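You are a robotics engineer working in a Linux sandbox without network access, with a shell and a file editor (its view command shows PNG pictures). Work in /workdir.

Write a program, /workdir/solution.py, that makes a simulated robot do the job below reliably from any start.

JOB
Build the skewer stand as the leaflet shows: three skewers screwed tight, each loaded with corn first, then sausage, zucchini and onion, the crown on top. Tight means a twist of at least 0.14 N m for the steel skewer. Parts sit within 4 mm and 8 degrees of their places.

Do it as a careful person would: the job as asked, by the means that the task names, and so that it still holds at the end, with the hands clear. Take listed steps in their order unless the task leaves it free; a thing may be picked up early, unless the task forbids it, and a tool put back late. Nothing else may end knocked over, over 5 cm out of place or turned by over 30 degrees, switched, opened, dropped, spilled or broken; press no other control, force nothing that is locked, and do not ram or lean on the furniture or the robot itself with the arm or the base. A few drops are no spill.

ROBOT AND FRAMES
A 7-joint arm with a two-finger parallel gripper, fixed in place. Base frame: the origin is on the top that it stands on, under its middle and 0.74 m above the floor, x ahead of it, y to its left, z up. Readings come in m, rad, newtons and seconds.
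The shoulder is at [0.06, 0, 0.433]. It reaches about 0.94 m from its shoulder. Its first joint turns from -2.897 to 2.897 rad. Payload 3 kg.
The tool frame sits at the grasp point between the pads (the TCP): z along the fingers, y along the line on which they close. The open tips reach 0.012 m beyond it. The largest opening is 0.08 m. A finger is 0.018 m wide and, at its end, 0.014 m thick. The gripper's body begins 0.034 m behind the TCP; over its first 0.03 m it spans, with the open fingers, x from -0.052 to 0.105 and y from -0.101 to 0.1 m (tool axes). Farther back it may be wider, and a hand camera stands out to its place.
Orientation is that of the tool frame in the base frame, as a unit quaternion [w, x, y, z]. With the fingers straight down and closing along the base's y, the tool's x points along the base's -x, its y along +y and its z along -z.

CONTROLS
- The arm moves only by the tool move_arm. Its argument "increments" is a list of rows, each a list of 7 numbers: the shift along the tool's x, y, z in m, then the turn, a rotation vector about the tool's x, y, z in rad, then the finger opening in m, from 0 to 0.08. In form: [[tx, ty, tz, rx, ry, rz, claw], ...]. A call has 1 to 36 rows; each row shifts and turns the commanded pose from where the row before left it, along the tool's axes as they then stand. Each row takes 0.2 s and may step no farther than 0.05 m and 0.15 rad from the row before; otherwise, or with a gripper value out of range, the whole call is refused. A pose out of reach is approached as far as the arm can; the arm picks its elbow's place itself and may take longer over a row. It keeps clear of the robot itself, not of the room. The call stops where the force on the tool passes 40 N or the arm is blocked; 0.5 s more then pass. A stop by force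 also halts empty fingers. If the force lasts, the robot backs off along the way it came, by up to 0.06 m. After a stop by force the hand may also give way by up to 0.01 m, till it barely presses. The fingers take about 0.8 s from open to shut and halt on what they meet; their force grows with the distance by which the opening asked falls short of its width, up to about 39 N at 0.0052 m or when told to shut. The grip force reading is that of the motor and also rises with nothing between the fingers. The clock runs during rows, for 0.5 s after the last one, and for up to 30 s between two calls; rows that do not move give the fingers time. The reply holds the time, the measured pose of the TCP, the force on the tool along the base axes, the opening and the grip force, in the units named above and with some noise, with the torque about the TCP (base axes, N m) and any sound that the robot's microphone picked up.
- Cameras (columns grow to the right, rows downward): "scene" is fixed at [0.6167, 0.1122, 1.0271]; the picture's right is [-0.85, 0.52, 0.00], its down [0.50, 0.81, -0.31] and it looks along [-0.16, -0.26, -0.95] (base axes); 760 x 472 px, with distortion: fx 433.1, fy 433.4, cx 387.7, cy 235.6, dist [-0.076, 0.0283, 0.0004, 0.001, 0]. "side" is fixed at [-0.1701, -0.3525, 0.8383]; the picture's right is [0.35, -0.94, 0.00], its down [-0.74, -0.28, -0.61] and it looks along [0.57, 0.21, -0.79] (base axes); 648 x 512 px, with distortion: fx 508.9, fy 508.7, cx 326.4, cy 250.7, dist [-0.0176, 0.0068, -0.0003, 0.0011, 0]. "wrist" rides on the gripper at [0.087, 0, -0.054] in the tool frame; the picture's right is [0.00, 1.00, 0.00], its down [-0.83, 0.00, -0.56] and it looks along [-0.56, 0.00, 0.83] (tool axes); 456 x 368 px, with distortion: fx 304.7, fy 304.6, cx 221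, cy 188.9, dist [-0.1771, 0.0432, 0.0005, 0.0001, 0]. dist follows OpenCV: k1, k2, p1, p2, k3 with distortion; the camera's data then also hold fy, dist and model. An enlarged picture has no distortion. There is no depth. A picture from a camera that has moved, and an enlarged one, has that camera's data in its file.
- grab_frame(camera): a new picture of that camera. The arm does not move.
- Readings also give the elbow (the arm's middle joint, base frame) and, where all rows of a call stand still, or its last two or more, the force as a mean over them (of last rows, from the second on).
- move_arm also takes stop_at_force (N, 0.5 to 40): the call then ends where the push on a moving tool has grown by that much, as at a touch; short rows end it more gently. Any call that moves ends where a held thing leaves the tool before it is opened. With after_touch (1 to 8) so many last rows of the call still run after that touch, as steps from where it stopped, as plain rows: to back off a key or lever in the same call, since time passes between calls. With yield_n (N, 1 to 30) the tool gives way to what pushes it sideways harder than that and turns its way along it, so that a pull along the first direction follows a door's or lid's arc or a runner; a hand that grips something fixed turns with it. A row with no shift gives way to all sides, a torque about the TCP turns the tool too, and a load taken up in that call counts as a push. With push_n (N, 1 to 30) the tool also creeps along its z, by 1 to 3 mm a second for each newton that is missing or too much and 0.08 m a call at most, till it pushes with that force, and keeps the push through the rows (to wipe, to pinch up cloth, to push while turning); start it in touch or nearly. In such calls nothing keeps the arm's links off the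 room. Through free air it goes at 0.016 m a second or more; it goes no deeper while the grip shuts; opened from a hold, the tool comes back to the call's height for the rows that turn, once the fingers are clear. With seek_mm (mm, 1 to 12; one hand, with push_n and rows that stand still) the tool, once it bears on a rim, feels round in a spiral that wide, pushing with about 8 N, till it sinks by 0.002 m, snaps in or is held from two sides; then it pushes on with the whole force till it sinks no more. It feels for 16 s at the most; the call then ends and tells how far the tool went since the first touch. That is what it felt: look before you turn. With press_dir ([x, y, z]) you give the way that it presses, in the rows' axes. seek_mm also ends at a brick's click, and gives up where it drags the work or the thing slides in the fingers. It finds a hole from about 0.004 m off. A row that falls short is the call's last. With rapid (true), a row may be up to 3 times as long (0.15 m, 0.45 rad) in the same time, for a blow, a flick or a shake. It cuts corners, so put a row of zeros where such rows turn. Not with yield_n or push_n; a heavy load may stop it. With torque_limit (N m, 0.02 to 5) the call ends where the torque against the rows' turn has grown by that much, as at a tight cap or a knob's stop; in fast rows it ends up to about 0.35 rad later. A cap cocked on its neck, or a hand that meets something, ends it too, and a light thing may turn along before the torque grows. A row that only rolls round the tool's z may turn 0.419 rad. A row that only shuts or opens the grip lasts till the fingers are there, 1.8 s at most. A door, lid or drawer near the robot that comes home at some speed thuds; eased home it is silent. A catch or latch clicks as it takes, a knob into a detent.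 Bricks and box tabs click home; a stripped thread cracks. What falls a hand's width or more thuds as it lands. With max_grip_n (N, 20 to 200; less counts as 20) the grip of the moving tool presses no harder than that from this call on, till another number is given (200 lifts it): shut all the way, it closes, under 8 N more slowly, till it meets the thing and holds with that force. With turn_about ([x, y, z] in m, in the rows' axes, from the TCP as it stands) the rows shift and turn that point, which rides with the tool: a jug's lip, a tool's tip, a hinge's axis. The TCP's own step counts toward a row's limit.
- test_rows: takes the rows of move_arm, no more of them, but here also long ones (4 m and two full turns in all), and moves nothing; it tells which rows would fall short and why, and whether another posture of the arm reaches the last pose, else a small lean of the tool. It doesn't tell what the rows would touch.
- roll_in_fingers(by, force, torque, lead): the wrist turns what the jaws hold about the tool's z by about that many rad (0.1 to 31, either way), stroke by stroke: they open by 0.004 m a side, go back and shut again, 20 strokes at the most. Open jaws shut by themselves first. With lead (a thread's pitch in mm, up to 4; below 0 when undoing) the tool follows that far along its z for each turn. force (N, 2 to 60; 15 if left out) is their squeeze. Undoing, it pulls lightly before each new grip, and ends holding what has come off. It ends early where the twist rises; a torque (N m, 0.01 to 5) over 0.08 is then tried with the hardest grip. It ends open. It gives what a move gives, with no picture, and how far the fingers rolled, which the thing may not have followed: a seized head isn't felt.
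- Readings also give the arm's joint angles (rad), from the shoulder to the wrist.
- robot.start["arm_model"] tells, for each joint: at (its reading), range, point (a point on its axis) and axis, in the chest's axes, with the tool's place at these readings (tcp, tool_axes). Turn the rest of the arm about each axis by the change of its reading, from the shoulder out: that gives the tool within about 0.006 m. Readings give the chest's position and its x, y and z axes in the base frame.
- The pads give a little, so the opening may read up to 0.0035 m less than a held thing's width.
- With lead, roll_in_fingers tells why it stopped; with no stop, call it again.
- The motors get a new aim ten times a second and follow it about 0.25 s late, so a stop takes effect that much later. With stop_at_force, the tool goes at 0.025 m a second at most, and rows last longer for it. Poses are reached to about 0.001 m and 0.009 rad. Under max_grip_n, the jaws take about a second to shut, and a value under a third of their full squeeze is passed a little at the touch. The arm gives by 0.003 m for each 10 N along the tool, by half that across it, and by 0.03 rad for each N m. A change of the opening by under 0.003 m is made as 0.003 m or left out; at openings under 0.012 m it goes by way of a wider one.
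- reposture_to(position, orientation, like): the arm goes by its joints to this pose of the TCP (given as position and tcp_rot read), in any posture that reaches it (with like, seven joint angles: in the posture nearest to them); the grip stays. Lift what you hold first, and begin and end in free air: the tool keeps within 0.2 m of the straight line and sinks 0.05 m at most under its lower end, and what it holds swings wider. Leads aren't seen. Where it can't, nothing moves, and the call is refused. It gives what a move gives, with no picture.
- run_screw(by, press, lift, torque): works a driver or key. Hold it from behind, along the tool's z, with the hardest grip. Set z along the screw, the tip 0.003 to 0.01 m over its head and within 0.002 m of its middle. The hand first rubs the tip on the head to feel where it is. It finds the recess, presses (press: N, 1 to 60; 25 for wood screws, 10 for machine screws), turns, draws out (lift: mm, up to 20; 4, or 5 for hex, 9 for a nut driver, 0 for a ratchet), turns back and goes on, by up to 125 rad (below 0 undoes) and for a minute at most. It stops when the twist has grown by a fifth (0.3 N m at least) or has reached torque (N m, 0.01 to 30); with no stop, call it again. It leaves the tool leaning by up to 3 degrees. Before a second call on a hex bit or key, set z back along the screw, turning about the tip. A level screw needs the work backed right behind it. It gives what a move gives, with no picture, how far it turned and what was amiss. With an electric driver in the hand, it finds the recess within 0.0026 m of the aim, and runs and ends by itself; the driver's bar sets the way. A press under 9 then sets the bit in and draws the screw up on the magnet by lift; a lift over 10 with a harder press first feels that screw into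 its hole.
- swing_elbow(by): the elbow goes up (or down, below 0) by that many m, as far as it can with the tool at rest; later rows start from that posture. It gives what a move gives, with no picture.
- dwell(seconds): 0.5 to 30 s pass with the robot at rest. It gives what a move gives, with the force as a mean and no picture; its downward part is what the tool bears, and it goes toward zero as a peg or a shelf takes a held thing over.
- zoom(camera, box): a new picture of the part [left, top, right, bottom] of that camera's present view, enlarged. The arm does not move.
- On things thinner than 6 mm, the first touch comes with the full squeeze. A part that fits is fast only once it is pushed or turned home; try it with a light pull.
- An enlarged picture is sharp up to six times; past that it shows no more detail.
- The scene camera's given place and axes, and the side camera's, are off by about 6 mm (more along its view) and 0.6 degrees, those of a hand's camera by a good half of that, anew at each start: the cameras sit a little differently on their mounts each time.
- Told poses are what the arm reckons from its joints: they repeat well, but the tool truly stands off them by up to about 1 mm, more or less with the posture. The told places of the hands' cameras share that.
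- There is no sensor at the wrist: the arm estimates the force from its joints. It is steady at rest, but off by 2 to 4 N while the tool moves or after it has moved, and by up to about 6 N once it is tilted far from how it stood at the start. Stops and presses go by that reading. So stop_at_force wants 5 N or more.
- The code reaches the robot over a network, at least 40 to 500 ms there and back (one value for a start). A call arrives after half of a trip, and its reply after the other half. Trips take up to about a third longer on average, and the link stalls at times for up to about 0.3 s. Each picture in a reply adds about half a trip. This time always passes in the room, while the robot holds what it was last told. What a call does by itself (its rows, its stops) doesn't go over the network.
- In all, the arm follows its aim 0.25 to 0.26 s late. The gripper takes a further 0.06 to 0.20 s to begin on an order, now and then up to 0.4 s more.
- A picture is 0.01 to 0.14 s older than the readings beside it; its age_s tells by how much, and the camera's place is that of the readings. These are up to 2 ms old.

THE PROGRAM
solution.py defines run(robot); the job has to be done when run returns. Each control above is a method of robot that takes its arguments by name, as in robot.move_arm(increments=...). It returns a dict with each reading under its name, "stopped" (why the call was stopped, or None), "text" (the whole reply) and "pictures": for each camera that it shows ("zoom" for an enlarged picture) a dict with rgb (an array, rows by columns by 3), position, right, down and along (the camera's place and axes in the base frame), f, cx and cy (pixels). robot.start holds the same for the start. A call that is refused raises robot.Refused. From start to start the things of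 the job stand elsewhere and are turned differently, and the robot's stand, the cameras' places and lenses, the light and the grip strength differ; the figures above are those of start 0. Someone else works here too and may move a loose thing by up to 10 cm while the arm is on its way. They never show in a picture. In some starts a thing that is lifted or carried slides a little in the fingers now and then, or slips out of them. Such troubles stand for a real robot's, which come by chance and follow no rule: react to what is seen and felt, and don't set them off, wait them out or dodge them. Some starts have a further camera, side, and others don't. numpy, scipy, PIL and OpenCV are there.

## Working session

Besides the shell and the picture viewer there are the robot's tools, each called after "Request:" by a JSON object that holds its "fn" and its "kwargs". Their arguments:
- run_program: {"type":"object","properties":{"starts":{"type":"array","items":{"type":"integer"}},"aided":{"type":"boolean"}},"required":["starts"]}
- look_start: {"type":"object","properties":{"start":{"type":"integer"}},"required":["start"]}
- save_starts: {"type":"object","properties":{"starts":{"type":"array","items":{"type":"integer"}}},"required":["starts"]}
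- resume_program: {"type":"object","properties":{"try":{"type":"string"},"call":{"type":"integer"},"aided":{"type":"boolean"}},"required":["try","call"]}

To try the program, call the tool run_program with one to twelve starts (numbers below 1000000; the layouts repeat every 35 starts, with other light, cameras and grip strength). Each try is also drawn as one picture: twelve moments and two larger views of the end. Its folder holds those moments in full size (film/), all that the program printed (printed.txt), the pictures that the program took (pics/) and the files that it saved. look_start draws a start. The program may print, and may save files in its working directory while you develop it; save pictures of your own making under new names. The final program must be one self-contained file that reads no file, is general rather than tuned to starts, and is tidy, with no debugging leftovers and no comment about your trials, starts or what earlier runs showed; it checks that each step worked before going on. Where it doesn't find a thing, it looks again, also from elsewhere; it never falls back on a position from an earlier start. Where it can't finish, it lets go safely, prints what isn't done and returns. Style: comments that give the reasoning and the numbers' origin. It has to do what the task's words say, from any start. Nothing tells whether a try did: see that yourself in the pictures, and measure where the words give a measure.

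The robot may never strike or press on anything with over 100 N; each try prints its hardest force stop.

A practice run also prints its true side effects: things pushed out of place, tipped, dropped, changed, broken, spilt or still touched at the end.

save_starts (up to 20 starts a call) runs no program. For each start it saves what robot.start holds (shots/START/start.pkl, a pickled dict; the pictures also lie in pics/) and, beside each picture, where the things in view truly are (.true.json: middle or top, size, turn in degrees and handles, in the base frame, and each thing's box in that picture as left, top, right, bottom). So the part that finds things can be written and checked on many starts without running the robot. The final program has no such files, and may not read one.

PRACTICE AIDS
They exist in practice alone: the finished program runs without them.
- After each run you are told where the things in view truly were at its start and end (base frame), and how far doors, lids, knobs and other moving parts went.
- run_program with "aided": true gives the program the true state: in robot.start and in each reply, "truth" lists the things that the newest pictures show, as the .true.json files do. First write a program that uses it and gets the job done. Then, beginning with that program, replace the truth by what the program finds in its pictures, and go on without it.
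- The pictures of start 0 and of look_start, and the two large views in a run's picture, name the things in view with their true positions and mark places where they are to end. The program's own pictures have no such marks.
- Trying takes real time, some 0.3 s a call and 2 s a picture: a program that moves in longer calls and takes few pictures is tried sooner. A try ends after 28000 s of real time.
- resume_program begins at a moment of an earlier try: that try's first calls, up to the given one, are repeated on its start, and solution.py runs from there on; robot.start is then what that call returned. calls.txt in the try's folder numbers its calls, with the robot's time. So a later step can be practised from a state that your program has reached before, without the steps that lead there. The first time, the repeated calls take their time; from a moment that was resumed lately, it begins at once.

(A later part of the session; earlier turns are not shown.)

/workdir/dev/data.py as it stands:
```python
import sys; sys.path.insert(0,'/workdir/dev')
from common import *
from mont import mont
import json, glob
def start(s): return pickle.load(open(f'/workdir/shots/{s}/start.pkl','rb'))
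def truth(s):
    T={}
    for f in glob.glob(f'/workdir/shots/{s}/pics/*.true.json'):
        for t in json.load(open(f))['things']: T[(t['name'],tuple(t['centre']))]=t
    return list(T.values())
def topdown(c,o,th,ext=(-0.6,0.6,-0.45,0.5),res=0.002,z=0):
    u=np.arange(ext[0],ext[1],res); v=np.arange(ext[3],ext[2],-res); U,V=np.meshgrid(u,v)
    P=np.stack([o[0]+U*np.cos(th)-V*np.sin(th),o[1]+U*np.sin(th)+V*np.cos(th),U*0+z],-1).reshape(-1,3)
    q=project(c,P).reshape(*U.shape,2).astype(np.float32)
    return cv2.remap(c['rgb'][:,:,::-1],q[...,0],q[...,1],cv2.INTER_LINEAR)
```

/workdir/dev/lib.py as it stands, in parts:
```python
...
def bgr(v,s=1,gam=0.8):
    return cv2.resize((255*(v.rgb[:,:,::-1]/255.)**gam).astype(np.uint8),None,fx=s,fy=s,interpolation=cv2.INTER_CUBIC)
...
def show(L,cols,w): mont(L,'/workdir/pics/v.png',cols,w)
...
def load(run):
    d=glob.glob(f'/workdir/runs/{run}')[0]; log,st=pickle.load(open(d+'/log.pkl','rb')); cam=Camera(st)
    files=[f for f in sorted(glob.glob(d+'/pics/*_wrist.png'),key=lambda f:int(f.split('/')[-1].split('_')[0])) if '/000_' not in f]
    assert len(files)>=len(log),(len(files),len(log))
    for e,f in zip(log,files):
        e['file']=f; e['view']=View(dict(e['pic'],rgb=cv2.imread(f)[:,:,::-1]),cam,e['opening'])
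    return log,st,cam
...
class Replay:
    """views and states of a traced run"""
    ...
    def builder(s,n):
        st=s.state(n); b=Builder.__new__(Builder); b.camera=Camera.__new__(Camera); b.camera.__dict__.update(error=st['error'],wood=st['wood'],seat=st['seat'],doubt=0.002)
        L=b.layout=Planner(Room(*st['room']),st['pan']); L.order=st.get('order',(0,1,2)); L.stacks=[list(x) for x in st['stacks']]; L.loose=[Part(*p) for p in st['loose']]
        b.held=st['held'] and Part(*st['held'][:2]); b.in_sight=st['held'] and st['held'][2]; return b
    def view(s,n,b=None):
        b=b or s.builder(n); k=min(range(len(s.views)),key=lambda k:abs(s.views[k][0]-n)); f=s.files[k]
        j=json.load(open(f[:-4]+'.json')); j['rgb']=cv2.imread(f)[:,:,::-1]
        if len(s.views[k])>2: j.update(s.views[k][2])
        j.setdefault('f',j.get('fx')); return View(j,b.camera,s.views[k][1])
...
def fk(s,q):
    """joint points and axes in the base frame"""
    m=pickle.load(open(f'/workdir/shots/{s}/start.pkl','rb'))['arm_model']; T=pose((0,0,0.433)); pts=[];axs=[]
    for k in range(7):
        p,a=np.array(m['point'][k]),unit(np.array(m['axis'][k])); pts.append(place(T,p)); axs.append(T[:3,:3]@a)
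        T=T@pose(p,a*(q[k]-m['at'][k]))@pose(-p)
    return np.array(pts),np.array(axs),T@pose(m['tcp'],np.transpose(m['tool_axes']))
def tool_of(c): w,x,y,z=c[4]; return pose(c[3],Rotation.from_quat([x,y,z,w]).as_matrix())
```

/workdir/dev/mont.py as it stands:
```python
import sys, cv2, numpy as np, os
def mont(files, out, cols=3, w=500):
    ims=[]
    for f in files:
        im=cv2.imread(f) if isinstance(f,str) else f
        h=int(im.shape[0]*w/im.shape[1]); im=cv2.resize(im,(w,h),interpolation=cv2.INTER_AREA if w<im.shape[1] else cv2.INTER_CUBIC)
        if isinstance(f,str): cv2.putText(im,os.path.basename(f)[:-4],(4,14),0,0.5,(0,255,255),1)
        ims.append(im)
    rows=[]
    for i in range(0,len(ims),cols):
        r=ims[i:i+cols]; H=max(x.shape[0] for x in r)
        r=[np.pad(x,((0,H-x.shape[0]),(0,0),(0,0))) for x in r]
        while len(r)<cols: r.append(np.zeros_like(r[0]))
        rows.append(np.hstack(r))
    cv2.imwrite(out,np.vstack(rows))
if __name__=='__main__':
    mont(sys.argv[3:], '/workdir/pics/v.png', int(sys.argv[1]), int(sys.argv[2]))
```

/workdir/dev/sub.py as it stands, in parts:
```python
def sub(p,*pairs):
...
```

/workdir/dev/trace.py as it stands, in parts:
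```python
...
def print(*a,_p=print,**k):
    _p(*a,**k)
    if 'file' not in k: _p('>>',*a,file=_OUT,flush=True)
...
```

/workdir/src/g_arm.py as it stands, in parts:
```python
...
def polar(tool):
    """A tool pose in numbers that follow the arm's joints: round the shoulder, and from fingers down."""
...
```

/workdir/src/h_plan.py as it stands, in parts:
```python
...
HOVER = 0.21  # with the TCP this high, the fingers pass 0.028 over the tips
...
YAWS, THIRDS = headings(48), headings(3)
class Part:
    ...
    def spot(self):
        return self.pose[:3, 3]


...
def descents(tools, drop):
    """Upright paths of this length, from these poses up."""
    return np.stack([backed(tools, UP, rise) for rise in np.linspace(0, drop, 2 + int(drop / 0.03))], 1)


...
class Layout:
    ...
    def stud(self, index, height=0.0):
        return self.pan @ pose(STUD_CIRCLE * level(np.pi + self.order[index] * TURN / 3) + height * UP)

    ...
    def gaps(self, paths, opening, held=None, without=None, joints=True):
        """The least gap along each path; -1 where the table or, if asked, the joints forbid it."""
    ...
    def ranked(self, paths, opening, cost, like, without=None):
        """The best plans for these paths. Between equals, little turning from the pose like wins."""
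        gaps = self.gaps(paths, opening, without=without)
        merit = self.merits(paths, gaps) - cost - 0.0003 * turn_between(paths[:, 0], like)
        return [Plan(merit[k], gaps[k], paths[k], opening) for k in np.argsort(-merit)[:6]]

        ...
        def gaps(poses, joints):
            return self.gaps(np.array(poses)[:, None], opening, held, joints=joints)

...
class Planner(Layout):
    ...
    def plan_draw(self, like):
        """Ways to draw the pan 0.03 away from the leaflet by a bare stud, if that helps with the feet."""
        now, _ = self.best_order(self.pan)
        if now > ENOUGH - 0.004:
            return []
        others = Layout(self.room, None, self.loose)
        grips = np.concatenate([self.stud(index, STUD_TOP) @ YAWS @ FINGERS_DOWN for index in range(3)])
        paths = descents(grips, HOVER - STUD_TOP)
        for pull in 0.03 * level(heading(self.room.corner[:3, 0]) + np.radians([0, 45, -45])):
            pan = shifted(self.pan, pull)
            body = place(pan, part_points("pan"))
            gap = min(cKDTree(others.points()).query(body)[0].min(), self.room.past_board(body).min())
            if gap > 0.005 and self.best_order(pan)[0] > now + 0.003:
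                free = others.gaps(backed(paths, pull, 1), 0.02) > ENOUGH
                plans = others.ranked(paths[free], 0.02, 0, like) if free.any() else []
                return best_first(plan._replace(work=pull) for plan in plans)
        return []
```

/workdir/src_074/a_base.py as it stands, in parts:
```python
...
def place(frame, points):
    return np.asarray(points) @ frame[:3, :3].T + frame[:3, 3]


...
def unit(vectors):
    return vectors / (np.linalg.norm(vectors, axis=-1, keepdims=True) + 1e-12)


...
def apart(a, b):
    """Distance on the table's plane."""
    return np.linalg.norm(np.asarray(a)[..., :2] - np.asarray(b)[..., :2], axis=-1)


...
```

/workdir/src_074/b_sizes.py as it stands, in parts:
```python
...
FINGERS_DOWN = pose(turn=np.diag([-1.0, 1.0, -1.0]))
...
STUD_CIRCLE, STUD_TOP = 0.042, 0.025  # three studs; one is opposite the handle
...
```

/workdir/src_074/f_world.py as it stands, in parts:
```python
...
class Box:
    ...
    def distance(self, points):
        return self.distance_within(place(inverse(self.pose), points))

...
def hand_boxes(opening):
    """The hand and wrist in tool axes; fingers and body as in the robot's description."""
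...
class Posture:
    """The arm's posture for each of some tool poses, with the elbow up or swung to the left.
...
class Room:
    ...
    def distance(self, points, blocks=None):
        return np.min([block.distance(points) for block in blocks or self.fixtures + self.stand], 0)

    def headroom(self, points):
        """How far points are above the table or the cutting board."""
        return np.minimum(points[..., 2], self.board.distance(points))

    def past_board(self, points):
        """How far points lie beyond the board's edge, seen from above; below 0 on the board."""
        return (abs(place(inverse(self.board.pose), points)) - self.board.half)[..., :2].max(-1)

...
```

```bash
cd /workdir/dev; export OMP_NUM_THREADS=1; cat > t1.py <<'E'
from lib import *
for run in ('070_start123','071_start128','073_start158','074_start163'):
    R=Replay(run); print(run)
    for c in R.calls[20:150]:
        if c[2] in('grab_frame','test_rows') or c[3] is None or c[3][2]>0.04: continue
        T=tool_of(c); p=polar(T)
        print(c[0],round(c[1],1),c[2],np.round(c[3],4),'tw %.2f'%p.twist,np.round(c[6],1),np.round(c[7],2),round(c[8],4),(c[9] or '')[:50])
E
python3 t1.py
```

```text
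070_start123
57 97.9 move_arm [ 0.2477 -0.2937  0.025 ] tw -1.01 [0.  0.5 0.8] [-0.01  0.06 -0.08] 0.0203 
58 99.1 move_arm [ 0.2485 -0.294   0.025 ] tw -1.01 [ 2.2 -0.8  0.4] [-0.02  0.03  0.01] 0.0053 
59 100.9 move_arm [ 0.23   -0.2754  0.0251] tw -1.00 [ 9.8 -6.8  0.2] [-0.11  0.25 -0.03] 0.0053 
60 102.3 move_arm [ 0.2299 -0.2754  0.025 ] tw -1.00 [1.5 0.2 0.1] [-0.03  0.22 -0.05] 0.0203 
106 190.3 move_arm [ 0.0289 -0.5002  0.0192] tw -0.79 [-0.8  0.2  2.1] [-0.04 -0.04 -0.05] 0.0297 
107 191.5 move_arm [ 0.0287 -0.5003  0.0189] tw -0.79 [-0.4  0.3  1.7] [-0.05 -0.05 -0.06] 0.0049 
108 192.3 move_arm [ 0.0285 -0.4997  0.0302] tw -0.78 [-0.3  0.   1.3] [-0.11 -0.02 -0.17] 0.0049 
123 244.2 move_arm [ 0.0208 -0.5112  0.0201] tw 2.22 [0.8 1.1 2.2] [-0.12  0.16 -0.14] 0.0301 
124 245.4 move_arm [ 0.0207 -0.5114  0.0204] tw 2.22 [0.3 0.2 2.1] [-0.11  0.1  -0.07] 0.0049 
125 246.2 move_arm [ 0.0208 -0.5113  0.0312] tw 2.22 [1.  0.8 0.6] [ 0.    0.12 -0.13] 0.0049 
071_start128
68 130.8 move_arm [ 0.3074 -0.3238  0.0262] tw -1.11 [-1.2  0.   4.8] [ 0.26 -0.04  0.01] 0.0206 
69 132.0 move_arm [ 0.3065 -0.3234  0.0263] tw -1.11 [-1.   0.2  4. ] [0.2  0.2  0.09] 0.0053 
70 133.8 move_arm [ 0.3076 -0.2982  0.0263] tw -1.16 [ 0.  -9.2  3.7] [ 0.12 -0.02  0.06] 0.0056 
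71 135.2 move_arm [ 0.3075 -0.2983  0.0262] tw -1.16 [-0.2 -0.9  0.3] [ 0.26 -0.02  0.07] 0.0203 
114 219.6 move_arm [ 0.1639 -0.3717  0.0254] tw 2.06 [-2.4 -1.5  1.7] [ 0.25 -0.26  0.01] 0.0294 
115 221.6 move_arm [ 0.1633 -0.3711  0.0197] tw 2.06 [-0.9  0.9 -0.3] [ 0.09 -0.19 -0.07] 0.0294 
116 222.9 move_arm [ 0.1633 -0.3711  0.0197] tw 2.06 [-0.7  0.8  0.1] [ 0.09 -0.18 -0.08] 0.0053 
117 223.6 move_arm [ 0.1636 -0.3712  0.03  ] tw 2.06 [-0.9 -1.6  0.2] [ 0.17 -0.15  0.05] 0.0053 
073_start158
60 110.1 move_arm [ 0.2462 -0.2943  0.0266] tw 2.78 [-1.1  1.9  0.3] [-0.11  0.03 -0.07] 0.0197 stopped in row 8: the force on the tool changed by
73 139.5 move_arm [ 0.319  -0.2983  0.0267] tw 1.45 [0.2 2.6 5.2] [-0.11  0.31 -0.04] 0.0195 
74 140.6 move_arm [ 0.3188 -0.2982  0.0267] tw 1.45 [-0.7  1.1  6.6] [ 0.05  0.26 -0.04] 0.0053 
75 142.4 move_arm [ 0.3015 -0.2797  0.0267] tw 1.46 [ 9.6 -5.6  4.3] [ 0.14  0.21 -0.04] 0.0055 
76 143.8 move_arm [ 0.3014 -0.2796  0.0266] tw 1.46 [ 1.7  0.5 -0.8] [ 0.09  0.18 -0.09] 0.0204 
130 266.4 move_arm [ 0.2341 -0.2856  0.0309] tw 1.19 [ 1.1 -0.5  2.3] [ 0.35 -0.02 -0.05] 0.0397 
131 267.6 move_arm [ 0.2341 -0.2857  0.0307] tw 1.19 [-0.7 -0.8  3.8] [ 0.13 -0.27 -0.08] 0.0279 
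132 269.4 move_arm [ 0.2329 -0.2895  0.031 ] tw 0.41 [-1.7 -4.   0.3] [-0.17  0.31 -0.3 ] 0.0279 
133 270.8 move_arm [ 0.2329 -0.2894  0.031 ] tw 0.41 [ 0.8 -0.8  0.8] [ 0.25  0.18 -0.33] 0.0399 
134 272.6 move_arm [ 0.2344 -0.2849  0.031 ] tw 1.20 [ 1.2 -0.2  1.9] [ 0.23  0.05 -0.24] 0.0399 
135 273.9 move_arm [ 0.2347 -0.2852  0.031 ] tw 1.19 [ 0.5 -2.8  1.2] [ 0.03  0.05 -0.22] 0.0281 
136 275.8 move_arm [ 0.2322 -0.2887  0.0314] tw 0.41 [2.  0.9 2.9] [-0.21  0.64 -0.14] 0.0279 
137 276.8 move_arm [ 0.2322 -0.2886  0.0313] tw 0.41 [ 1.  -0.3 -0.3] [ 0.38  0.28 -0.2 ] 0.0399 
138 278.7 move_arm [ 0.234  -0.2855  0.0304] tw 1.20 [ 1.2 -1.7  0.9] [ 0.47  0.19 -0.21] 0.0399 
139 279.9 move_arm [ 0.234  -0.2853  0.0304] tw 1.20 [ 1.1 -0.6  1.1] [ 0.12  0.13 -0.26] 0.0283 
140 281.7 move_arm [ 0.2332 -0.2896  0.031 ] tw 0.41 [0.6 2.1 1. ] [-0.05  0.16 -0.14] 0.0279 
141 282.7 move_arm [ 0.2333 -0.2897  0.0309] tw 0.41 [3.4 0.5 2.4] [ 0.12  0.2  -0.13] 0.0399 
142 284.5 move_arm [ 0.2338 -0.2853  0.0305] tw 1.19 [ 0.  -0.9  0.8] [ 0.29  0.05 -0.16] 0.0399 
143 285.7 move_arm [ 0.234  -0.2854  0.0306] tw 1.19 [ 0.6 -1.   1.3] [ 0.18  0.12 -0.19] 0.0283 
144 287.4 move_arm [ 0.2336 -0.2889  0.0313] tw 0.54 [ 1.  -3.4  0.5] [0.13 0.28 0.  ] 0.0281 
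145 288.4 move_arm [ 0.2328 -0.2885  0.0311] tw 0.55 [ 1.6  0.5 -0.2] [ 0.4   0.32 -0.09] 0.0401 
146 290.0 move_arm [ 0.2341 -0.2855  0.0309] tw 1.19 [-0.9 -1.9 -0.1] [ 0.29 -0.14 -0.37] 0.0401 
147 291.2 move_arm [ 0.234  -0.2852  0.0308] tw 1.19 [0.  0.7 0.8] [-0.13 -0.12 -0.14] 0.0281 
148 292.6 move_arm [ 0.2339 -0.2881  0.0312] tw 0.68 [-0.4  1.6  2.5] [0.06 0.12 0.  ] 0.0281 
149 293.7 move_arm [ 0.2339 -0.2882  0.0312] tw 0.67 [0.  0.  0.1] [ 0.33  0.05 -0.21] 0.0401 
150 295.1 move_arm [ 0.2345 -0.2849  0.0311] tw 1.19 [-0.3 -1.   1. ] [ 0.34 -0.13 -0.2 ] 0.0401 
074_start163
64 131.0 move_arm [ 0.3066 -0.3233  0.0262] tw -1.12 [ 0.9 -2.   0.3] [ 0.28  0.16 -0.15] 0.0199 stopped in row 8: the force on the tool passed its
77 159.6 move_arm [ 0.3072 -0.3241  0.0266] tw 0.19 [ 0.9 -3.2 -0.1] [ 0.34  0.17 -0.01] 0.0199 stopped in row 8: the force on the tool passed its
90 188.6 move_arm [ 0.3084 -0.3242  0.0264] tw -1.12 [ 0.6 -0.6  1.9] [ 0.11  0.05 -0.03] 0.0199 stopped in row 8: the force on the tool changed by
103 216.9 move_arm [ 0.3068 -0.3235  0.0258] tw 0.19 [-0.3 -2.1  1.1] [ 0.04  0.15 -0.01] 0.0203 
104 218.1 move_arm [ 0.3074 -0.3238  0.0269] tw 0.19 [ 1.5 -1.7  2.7] [ 0.05  0.17 -0.12] 0.0053 
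105 219.5 move_arm [ 0.3075 -0.3174  0.0266] tw 0.18 [2.3 8.6 6.9] [ 0.27  0.2  -0.26] 0.0053 stopped in row 1: the force on the tool changed by
106 221.2 move_arm [ 0.3074 -0.3174  0.0265] tw 0.18 [ 1.1 -2.3  0. ] [ 0.22  0.16 -0.26] 0.0175 
136 274.8 move_arm [ 0.308  -0.3169  0.0263] tw 2.84 [-0.3  0.2  6. ] [0.03 0.1  0.01] 0.0203 
137 276.2 move_arm [ 0.3075 -0.3171  0.0263] tw 2.84 [-1.9 -0.9  6.9] [ 0.11 -0.04 -0.05] 0.0053 
138 278.4 move_arm [ 0.3084 -0.2909  0.0263] tw 2.81 [1.  9.  7.2] [ 0.29  0.08 -0.11] 0.0053 stopped in row 1: the force on the tool changed by
139 280.5 move_arm [ 0.3084 -0.2909  0.0263] tw 2.81 [ 1.2 -2.6  0.5] [ 0.32 -0.02 -0.15] 0.0171 
```

```bash
cd /workdir; python3 - <<'E'
import sys; sys.path.insert(0,'dev')
from sub import sub
sub('src/h_plan.py',
'''        grips = np.concatenate([self.stud(index, STUD_TOP) @ YAWS @ FINGERS_DOWN for index in range(3)])
        paths = descents(grips, HOVER - STUD_TOP)
''','''        height = STUD_TOP + 0.004  # the fingertips stay 0.003 over the pan's floor
        grips = np.concatenate([self.stud(index, height) @ YAWS @ FINGERS_DOWN for index in range(3)])
        paths = descents(grips, HOVER - height)
''',
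'''                plans = others.ranked(paths[free], 0.02, 0, like) if free.any() else []
''','''                lever = abs(np.cross(grips[free, :3, 3] - self.pan[:3, 3], unit(pull))[:, 2])  # it turns the pan
                plans = others.ranked(paths[free], 0.02, 0.1 * lever, like) if free.any() else []
''')
E
awk 'length>110' src/*.py; sed -n '/^5[34][0-9]\//,/^6[0-9][0-9]\/.*LOAD onion 1/p' runs/074_start164/trace.txt | cut -c1-190
```

```text
                lever = abs(np.cross(grips[free, :3, 3] - self.pan[:3, 3], unit(pull))[:, 2])  # it turns the pan
530/1173   ! stopped in row 9: touch z 0.1855 F [1.4, -0.1, 1.2]
530/1173   sink off [0.3 0.3] -> [ 0.6 -0.9] z 0.1671
532/1174   held o 0.0407 ref-est [-0.   0.1  0.7] now-ref [-0.2  0.   0.2] 0.1 deg s0.94 true-est [-0.4  0.1 -0.7] tilt 0
535/1182   sink off [-0.  -0.2] -> [ 0.4 -0.3] z 0.1279
539/1186   in_place True looks 1 true-est [ 0.3 -0.2  0. ] tilt 0
539/1186 LOAD onion 0
544/1199   locate 2 onion True [ 0.243 -0.352  0.   ] tilt 0 true-est [-0.  -1.1  0. ] tilt 0
544/1199   plan gap 7 lean 0.30 r 0.40 twist -5 q3 -0.18
548/1206   ! stopped in row 6: the held thing left the tool z 0.1787 F [-0.7, 2.3, 1.0]
>> Try 1 to put onion on skewer 1 failed: stopped in row 6: the held thing left the tool; the commanded pose is now the measured one
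557/1230   examine onion [ 0.267 -0.371  0.012] None
565/1245   follow_pan [-0.2 -0.6] 0.17 deg true-est [ 0.9 -1.2  0. ] tilt 0
565/1245 LOAD onion 0
>> pull onion [-0.0866  0.0246  0.    ]
570/1270   locate 2 onion True [ 0.266 -0.371  0.   ] tilt 0 true-est [ 0.6 -0.8  0. ] tilt 0
570/1270   plan gap 13 lean 0.17 r 0.42 twist 110 q3 -0.31
572/1275   ! stopped in row 9: touch z 0.032 F [0.5, 1.4, 2.2]
572/1275   sink off [-0.  -0.2] -> [ -75.7 -143.1] z 0.0147
573/1276   ! stopped in row 3: the force on the tool passed its limit at 40 N (the readings are from after the stop) z 0.0314 F [0.9, -0.3, -0.4]
>> Try 2 to put onion on skewer 1 failed: stopped in row 3: the force on the tool passed its limit at 40 N (the readings are from after the stop); the commanded pose is now the measured one
583/1290   follow_pan [ 0.  -0.1] 0.05 deg true-est [ 0.8 -1.1  0. ] tilt 0
583/1290 LOAD onion 0
>> pull onion [-0.0858  0.0271  0.    ]
588/1320   locate 2 onion True [ 0.255 -0.368  0.   ] tilt 0 true-est [ 0.2 -1.3  0. ] tilt 0
588/1320   plan gap 13 lean 0.32 r 0.42 twist -41 q3 -0.34
590/1325   ! stopped in row 9: touch z 0.033 F [1.3, 0.0, 3.3]
590/1325   sink off [-0.  -0.2] -> [ -91.  -138.3] z 0.0198
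597/1336   locate 2 onion True [ 0.172 -0.34   0.   ] tilt 0 true-est [-0.1 -0.6  0. ] tilt 0
597/1336   plan gap 18 lean 0.30 r 0.36 twist -18 q3 -0.34
604/1347   held o 0.0443 ref-est [-0.1  0.2  0.5] now-ref [-0.3 -0.   0.3] 0.2 deg s0.91 true-est [ 0.6 -0.  -0.9] tilt 0
607/1355   sink off [-0.1 -0.2] -> [0.1 0. ] z 0.1278
611/1359   in_place True looks 1 true-est [ 0.3 -0.5  0. ] tilt 0
611/1359 LOAD onion 1
```

```bash
cd /workdir/dev; export OMP_NUM_THREADS=1; python3 - <<'E'
import sys; sys.path.insert(0,'dev')
from sub import sub
import os; os.chdir('/workdir')
sub('src/h_plan.py','''                lever = abs(np.cross(grips[free, :3, 3] - self.pan[:3, 3], unit(pull))[:, 2])  # it turns the pan
''','''                # A stud beside the line of the pull would turn the pan.
                lever = abs(np.cross(grips[free, :3, 3] - self.pan[:3, 3], unit(pull))[:, 2])
''')
E
cat > t1.py <<'E'
from lib import *
R=Replay('074_start164')
for c in R.calls[565:596]:
    if c[2] in('test_rows',) or c[3] is None: continue
    T=tool_of(c); p=polar(T)
    print(c[0],round(c[1],1),c[2],np.round(c[3],4),'tw %.2f'%p.twist,np.round(c[6],1),np.round(c[7],2),round(c[8],4),(c[9] or '')[:50])
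b=R.builder(570); L=b.layout
print('pan',L.pan[:3,3], [ (p.kind,p.spot.round(3)) for p in L.loose])
print('board beyond',L.room.past_board(np.array([0.266,-0.371,0])), 'room',L.room.distance(np.array([0.266,-0.371,0.01])))
start,F=pickle.load(open(R.dir+'/full.pkl','rb'))
for k in (570,571,572,588,589,590):
    n,a,o=F[k]; print(k+1,n,{x:(np.array(y) if x=='increments' else y) for x,y in a.items()}); print(o['text'][:700])
show([bgr(R.view(n),1.5) for n in (568,570,586,588)],2,680)
E
python3 t1.py
```

```text
567 1266.7 move_arm [ 0.2112 -0.3442  0.2098] tw 1.99 [-0.8  0.9  1.1] [-0.07 -0.08  0.19] 0.0799 
569 1269.5 move_arm [ 0.2332 -0.3396  0.0759] tw 1.93 [0.3 0.2 0.7] [ 0.03 -0.07  0.28] 0.0799 
571 1272.4 move_arm [ 0.2408 -0.3381  0.0369] tw 1.91 [ 0.6 -0.9  1.1] [0.06 0.06 0.28] 0.0799 
572 1275.0 move_arm [ 0.2407 -0.3383  0.032 ] tw 1.92 [0.5 1.4 2.2] [-0.13 -0.09  0.14] 0.0799 stopped in row 9: the force on the tool changed by
573 1276.2 move_arm [ 0.2263 -0.3354  0.0314] tw 1.95 [ 0.9 -0.3 -0.4] [-0.02 -0.03  0.26] 0.0799 stopped in row 3: the force on the tool passed its
574 1278.2 move_arm [ 0.2116 -0.345   0.2108] tw 1.99 [ 0.7 -1.3  1.4] [0.15 0.06 0.13] 0.0799 
576 1281.2 move_arm [ 0.2902 -0.2353  0.2094] tw 1.60 [-0.5 -0.3  1.7] [ 0.05 -0.14  0.12] 0.0799 
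577 1282.6 move_arm [ 0.2918 -0.2355  0.2104] tw 1.60 [-0.7  0.1  0.8] [ 0.02 -0.19  0.13] 0.0799 
579 1284.0 move_arm [ 0.2919 -0.2356  0.2103] tw 1.59 [ 0.  -0.5  2.1] [ 0.14 -0.16  0.18] 0.0799 
580 1287.7 move_arm [ 0.2902 -0.2359  0.2099] tw 2.90 [0.9 0.6 0.6] [-0.02  0.12  0.02] 0.0799 
581 1289.1 move_arm [ 0.291  -0.2354  0.2098] tw 2.90 [-0.6  1.6  1.1] [-0.14 -0.13  0.08] 0.0799 
583 1290.5 move_arm [ 0.291  -0.2354  0.2097] tw 2.90 [-0.2  0.9  1.3] [-0.01 -0.11  0.17] 0.0799 
585 1316.8 move_arm [ 0.1806 -0.3985  0.2104] tw -0.58 [ 2.2  1.8 -0.1] [-0.03  0.1   0.25] 0.0799 
587 1319.6 move_arm [ 0.2089 -0.362   0.0762] tw -0.68 [0.4 0.7 1.8] [-0.02 -0.05  0.22] 0.0799 
589 1322.5 move_arm [ 0.2166 -0.3502  0.0379] tw -0.71 [0.4 0.1 1.8] [-0.05 -0.21  0.27] 0.0799 
590 1325.1 move_arm [ 0.2177 -0.3508  0.033 ] tw -0.71 [1.3 0.  3.3] [0.07 0.04 0.19] 0.0799 stopped in row 9: the force on the tool changed by
591 1327.1 move_arm [ 0.1319 -0.3241  0.0317] tw -0.50 [ 6.8 -0.7  8.9] [-0.18 -0.18  0.24] 0.0799 
592 1328.9 move_arm [ 0.1329 -0.3224  0.1293] tw -0.51 [0.5 1.3 1.5] [-0.12 -0.08  0.21] 0.0799 
594 1333.0 move_arm [ 0.1692 -0.4009  0.2097] tw -0.27 [-0.8  2.3  0.9] [-0.28 -0.09  0.04] 0.0799 
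596 1335.8 move_arm [ 0.1714 -0.353   0.0614] tw -0.31 [0.1 2.1 1.2] [-0.22 -0.22  0.  ] 0.065 
pan [ 0.2772 -0.2215  0.    ] [('onion', array([ 0.367, -0.353,  0.   ])), ('crown', array([ 0.107, -0.148,  0.   ])), ('onion', array([ 0.558, -0.473,  0.   ])), ('zucchini', array([ 0.174, -0.13 ,  0.   ])), ('crown', array([ 0.13 , -0.148,  0.   ])), ('corn', array([0.51 , 0.185, 0.   ])), ('corn', array([0.148, 0.185, 0.   ])), ('onion', array([ 0.266, -0.371,  0.   ])), ('crown', array([ 0.112, -0.169,  0.   ])), ('onion', array([ 0.271, -0.395,  0.   ])), ('onion', array([ 0.258, -0.41 ,  0.   ]))]
board beyond 0.12883437601348116 room 0.028689053004660285
571 move_arm {'increments': array([[-0.0009, -0.001 ,  0.0396,  0.0043, -0.0026, -0.0014,  0.08  ]]), 'stop_at_force': 6.0}
time: 1272.4
position: [0.2408, -0.3381, 0.0369]
tcp_rot: [0.083, -0.404, 0.911, -0.02]
wrist_force: [0.6, -0.9, 1.1]
wrist_torque: [0.06, 0.06, 0.28]
opening: 0.0799
grip_force: 0.1
joint angles: [-0.651, 0.681, -0.26, 2.421, 1.679, 0.311, -3.355]
elbow: [0.255, -0.175, 0.6281]
joints allow a turn about the tool's z of: [5.411, -0.349]
chest position: [-0.0001, -0.0001, 0.433]
chest axes: [[1.0, 0.0, 0.0], [0.0, 1.0, 0.0], [0.0, 0.0, 1.0]]
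572 move_arm {'increments': array([[0.0001, 0.0001, 0.001 , 0.    , 0.    , 0.    , 0.08  ],
       [0.0002, 0.0001, 0.001 , 0.    , 0.    , 0.    , 0.08  ],
       [0.0001, 0.0001, 0.001 , 0.    , 0.    , 0.    , 0.08  ],
       [0.0001, 0.0001, 0.0009, 0.    , 0.    , 0.    , 0.08  ],
       [0.0002, 0.0001, 0.001 , 0.    , 0.    , 0.    , 0.08  ],
       [0.0001, 0.0001, 0.001 , 0.    , 0.    , 0.    , 0.08  ],
       [0.0001, 0.0001, 0.001 , 0.    , 0.    , 0.    , 0.08  ],
       [0.0002, 0.0001, 0.001 , 0.    , 0.    , 0.    , 0.08  ],
       [0.0001, 0.0001, 0.001 , 0.    , 0.    , 0.    , 0.08  ]]), 'stop_at_force': 6.0}
time: 1275.0
position: [0.2407, -0.3383, 0.032]
tcp_rot: [0.084, -0.405, 0.91, -0.021]
wrist_force: [0.5, 1.4, 2.2]
wrist_torque: [-0.13, -0.09, 0.14]
opening: 0.0799
grip_force: 0.0
joint angles: [-0.653, 0.698, -0.258, 2.41, 1.702, 0.314, -3.375]
elbow: [0.257, -0.1771, 0.6241]
joints allow a turn about the tool's z of: [5.411, -0.175]
chest position: [-0.0001, -0.0001, 0.433]
chest axes: [[1.0, 0.0, 0.0], [0.0, 1.0, 0.0], [0.0, 0.0, 1.0]]
stopped in row 9: the force on the tool changed by as much as was asked; the commanded pose now lies on the row's line, as far along as the tool got
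573 move_arm {'increments': array([[ 0.0065,  0.0133, -0.0023, -0.    ,  0.    ,  0.    ,  0.08  ],
       [ 0.0065,  0.0134, -0.0022, -0.    ,  0.    , -0.    ,  0.08  ],
       [ 0.0064,  0.0133, -0.0023, -0.    ,  0.    , -0.    ,  0.08  ],
       [ 0.0065,  0.0134, -0.0023, -0.    ,  0.    , -0.    ,  0.08  ],
       [ 0.0065,  0.0133, -0.0022, -0.    ,  0.    , -0.    ,  0.08  ],
       [ 0.0065,  0.0133, -0.0023, -0.    ,  0.    , -0.    ,  0.08  ]]), 'push_n': 6.0}
time: 1276.2
position: [0.2263, -0.3354, 0.0314]
tcp_rot: [0.085, -0.405, 0.91, -0.024]
wrist_force: [0.9, -0.3, -0.4]
wrist_torque: [-0.02, -0.03, 0.26]
opening: 0.0799
grip_force: 0.1
joint angles: [-0.665, 0.696, -0.272, 2.428, 1.749, 0.328, -3.449]
elbow: [0.254, -0.1801, 0.6249]
joints allow a turn about the tool's z of: [6.283, -0.175]
chest position: [-0.0001, -0.0001, 0.433]
chest axes: [[1.0, 0.0, 0.0], [0.0, 1.0, 0.0], [0.0, 0.0, 1.0]]
stops so far: 1, the hardest at 40 N
stopped in row 3: the force on the tool passed its limit at 40 N (the readings are from after the stop); the commanded pose is now the measured one
589 move_arm {'increments': array([[ 0.0014,  0.0005,  0.0406, -0.0005, -0.0014, -0.0001,  0.08  ]]), 'stop_at_force': 6.0}
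time: 1322.5
position: [0.2166, -0.3502, 0.0379]
tcp_rot: [-0.049, 0.792, 0.59, 0.15]
wrist_force: [0.4, 0.1, 1.8]
wrist_torque: [-0.05, -0.21, 0.27]
opening: 0.0799
grip_force: 0.1
joint angles: [-0.831, 0.663, -0.26, 2.41, 1.129, 0.497, -0.295]
elbow: [0.2181, -0.2041, 0.6329]
joints allow a turn about the tool's z of: [2.443, -4.887]
chest position: [-0.0001, -0.0001, 0.433]
chest axes: [[1.0, 0.0, 0.0], [0.0, 1.0, 0.0], [0.0, 0.0, 1.0]]
stops so far: 1, the hardest at 40 N
590 move_arm {'increments': array([[-0.0003, -0.0001,  0.001 ,  0.    ,  0.    ,  0.    ,  0.08  ],
       [-0.0003, -0.0001,  0.0009,  0.    ,  0.    ,  0.    ,  0.08  ],
       [-0.0003, -0.0001,  0.001 ,  0.    ,  0.    ,  0.    ,  0.08  ],
       [-0.0003, -0.0001,  0.0009,  0.    ,  0.    ,  0.    ,  0.08  ],
       [-0.0003, -0.0001,  0.001 ,  0.    ,  0.    ,  0.    ,  0.08  ],
       [-0.0003, -0.0001,  0.0009,  0.    ,  0.    ,  0.    ,  0.08  ],
       [-0.0003, -0.0001,  0.001 ,  0.    ,  0.    ,  0.    ,  0.08  ],
       [-0.0003, -0.0001,  0.0009,  0.    ,  0.    ,  0.    ,  0.08  ],
       [-0.0003, -0.0001,  0.001 ,  0.    ,  0.    ,  0.    ,  0.08  ]]), 'stop_at_force': 6.0}
time: 1325.1
position: [0.2177, -0.3508, 0.033]
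tcp_rot: [-0.048, 0.792, 0.59, 0.151]
wrist_force: [1.3, 0.0, 3.3]
wrist_torque: [0.07, 0.04, 0.19]
opening: 0.0799
grip_force: 0.1
joint angles: [-0.84, 0.679, -0.25, 2.398, 1.145, 0.494, -0.311]
elbow: [0.2189, -0.2071, 0.629]
joints allow a turn about the tool's z of: [2.443, -4.887]
chest position: [-0.0001, -0.0001, 0.433]
chest axes: [[1.0, 0.0, 0.0], [0.0, 1.0, 0.0], [0.0, 0.0, 1.0]]
stops so far: 1, the hardest at 40 N
stopped in row 9: the force on the tool changed by as much as was asked; the commanded pose now lies on the row's line, as far along as the tool got
591 move_arm {'increments': array([[ 0.0004, -0.0149, -0.0014,  0.    ,  0.    ,  0.    ,  0.08  ],
       [ 0.0005, -0.015 , -0.0015, -0.    ,  0.    , -0.    ,  0.08  ],
       [ 0.0004, -0.0149, -0.0014, -0.    ,  0.    , -0.    ,  0.08  ],
       [ 0.0005, -0.0149, -0.0014, -0.    ,  0.    , -0.    ,  0.08  ],
       [ 0.0004, -0.0149, -0.0014, -0.    ,  0.    , -0.    ,  0.08  ],
       [ 0.0005, -0.015 , -0.0015, -0.    ,  0.    , -0.    ,  0.08  ]]), 'push_n': 6.0}
time: 1327.1
position: [0.1319, -0.3241, 0.0317]
tcp_rot: [-0.043, 0.79, 0.592, 0.154]
wrist_force: [6.8, -0.7, 8.9]
wrist_torque: [-0.18, -0.18, 0.24]
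opening: 0.0799
grip_force: 0.0
joint angles: [-0.972, 0.658, -0.274, 2.51, 1.222, 0.468, -0.572]
elbow: [0.1859, -0.2241, 0.635]
joints allow a turn about the tool's z of: [2.618, -4.887]
chest position: [-0.0001, -0.0001, 0.433]
chest axes: [[1.0, 0.0, 0.0001], [0.0, 1.0, -0.0001], [-0.0001, 0.0001, 1.0]]
stops so far: 1, the hardest at 40 N
```

View /workdir/pics/v.png

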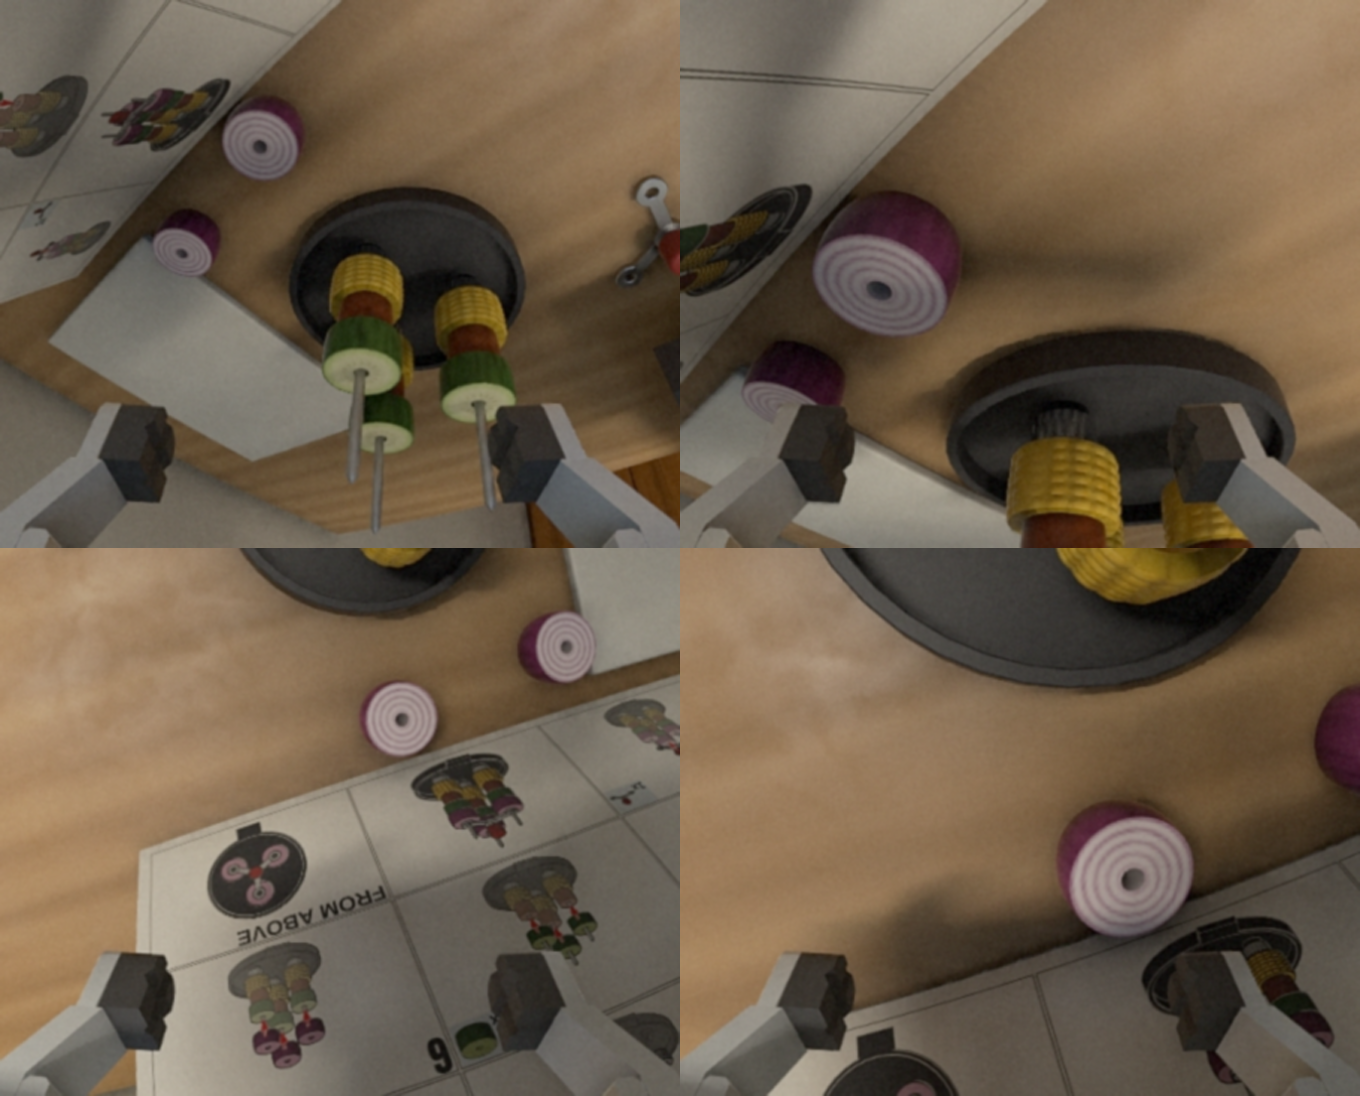

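```bash
cd /workdir/dev; export OMP_NUM_THREADS=1; cat > t1.py <<'E'
from lib import *
R=Replay('074_start164')
b=R.builder(570); L=b.layout
for n in (571,572,573):
    c=[c for c in R.calls if c[0]==n][0]; T=tool_of(c)
    pts,axs,TT=fk(164%35,c[5])
    print(n,'fk err',(TT-T)[:3,3]); print(' joints',pts[3:].round(3).tolist()); print(' dist fixtures',L.room.distance(pts[3:],L.room.fixtures).round(3))
    P=Posture(T[None]); print(' model bend',P.wrist_bend,'twist',P.twist,'wrist',P.wrist)
    print(' gap',L.gaps(T[None,None],0.08,without=[p for p in L.loose if apart(p.spot,[0.266,-0.371])<0.01][0]))
    for k,bx in enumerate(hand_boxes(0.08)):
        C=place(T,bx.corners); print('  ',k,'room %.4f'%(L.room.distance(C).min()-bx.rounding),'z %.4f'%(L.room.headroom(C).min()-bx.rounding),end='')
    print()
print([(t['name'],t['centre'],t['tilt']) for t in [c for c in R.calls if c[0]==570][0][10]])
E
python3 t1.py; cat ../runs/074_start164/printed.txt | tail -5
```

```text
571 fk err [ 0.0003 -0.0004  0.0002]
 joints [[0.255, -0.175, 0.628], [0.277, -0.294, 0.255], [0.277, -0.294, 0.255], [0.224, -0.342, 0.136]]
 dist fixtures [0.383 0.218 0.218 0.117]
 model bend [-0.2164] twist [1.7037] wrist [[ 0.1499 -0.2772  0.2334]]
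 gap [0.0136]
   0 room 0.0220 z 0.0587   1 room 0.0995 z 0.0831   2 room 0.0406 z 0.0949   3 room 0.0174 z 0.0716   4 room 0.0826 z 0.1347   5 room 0.0598 z 0.1359   6 room 0.1282 z 0.1161   7 room 0.0970 z 0.1446   8 room 0.0829 z 0.0183   9 room 0.0894 z 0.0403   10 room 0.0296 z 0.0280   11 room 0.0324 z 0.0514
572 fk err [-0.0001  0.0001 -0.    ]
 joints [[0.257, -0.177, 0.624], [0.277, -0.295, 0.25], [0.277, -0.295, 0.25], [0.224, -0.341, 0.131]]
 dist fixtures [0.381 0.214 0.214 0.114]
 model bend [-0.2272] twist [1.7118] wrist [[ 0.1497 -0.2769  0.2283]]
 gap [0.0134]
   0 room 0.0196 z 0.0535   1 room 0.0970 z 0.0781   2 room 0.0379 z 0.0899   3 room 0.0147 z 0.0666   4 room 0.0800 z 0.1297   5 room 0.0574 z 0.1310   6 room 0.1255 z 0.1109   7 room 0.0945 z 0.1397   8 room 0.0815 z 0.0132   9 room 0.0868 z 0.0352   10 room 0.0271 z 0.0232   11 room 0.0300 z 0.0466
573 fk err [-0.0001  0.0003  0.    ]
 joints [[0.254, -0.18, 0.625], [0.265, -0.296, 0.249], [0.265, -0.296, 0.249], [0.209, -0.338, 0.13]]
 dist fixtures [0.378 0.213 0.213 0.117]
 model bend [-0.2503] twist [1.7589] wrist [[ 0.1376 -0.2705  0.2277]]
 gap [0.0163]
   0 room 0.0223 z 0.0523   1 room 0.0994 z 0.0774   2 room 0.0404 z 0.0892   3 room 0.0172 z 0.0659   4 room 0.0828 z 0.1289   5 room 0.0604 z 0.1304   6 room 0.1279 z 0.1096   7 room 0.0973 z 0.1390   8 room 0.0842 z 0.0123   9 room 0.0891 z 0.0342   10 room 0.0295 z 0.0229   11 room 0.0325 z 0.0462
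[('skewer pan', [0.278, -0.211, 0.013], 0), ('corn wheel', [0.315, -0.201, 0.046], 0), ('sausage slice', [0.278, -0.264, 0.073], 0), ('zucchini slice', [0.242, -0.201, 0.097], 0), ('onion slice', [0.568, -0.482, 0.012], 0), ('corn wheel', [0.278, -0.264, 0.046], 0), ('sausage slice', [0.241, -0.201, 0.073], 0), ('zucchini slice', [0.278, -0.264, 0.097], 0), ('onion slice', [0.267, -0.372, 0.012], 0), ('corn wheel', [0.241, -0.201, 0.046], 0), ('sausage slice', [0.314, -0.201, 0.073], 0), ('zucchini slice', [0.314, -0.2, 0.097], 0), ('onion slice', [0.371, -0.355, 0.012], 0), ('skewer crown', [0.103, -0.162, 0.017], 0), ('steel skewer', [0.278, -0.264, 0.092], 0), ('steel skewer', [0.242, -0.201, 0.092], 0)]
pull onion [-0.0866  0.0246  0.    ]
Try 2 to put onion on skewer 1 failed: stopped in row 3: the force on the tool passed its limit at 40 N (the readings are from after the stop); the commanded pose is now the measured one
pull onion [-0.0858  0.0271  0.    ]
pull onion [-0.0299  0.0021  0.    ]
The stand is built.
```

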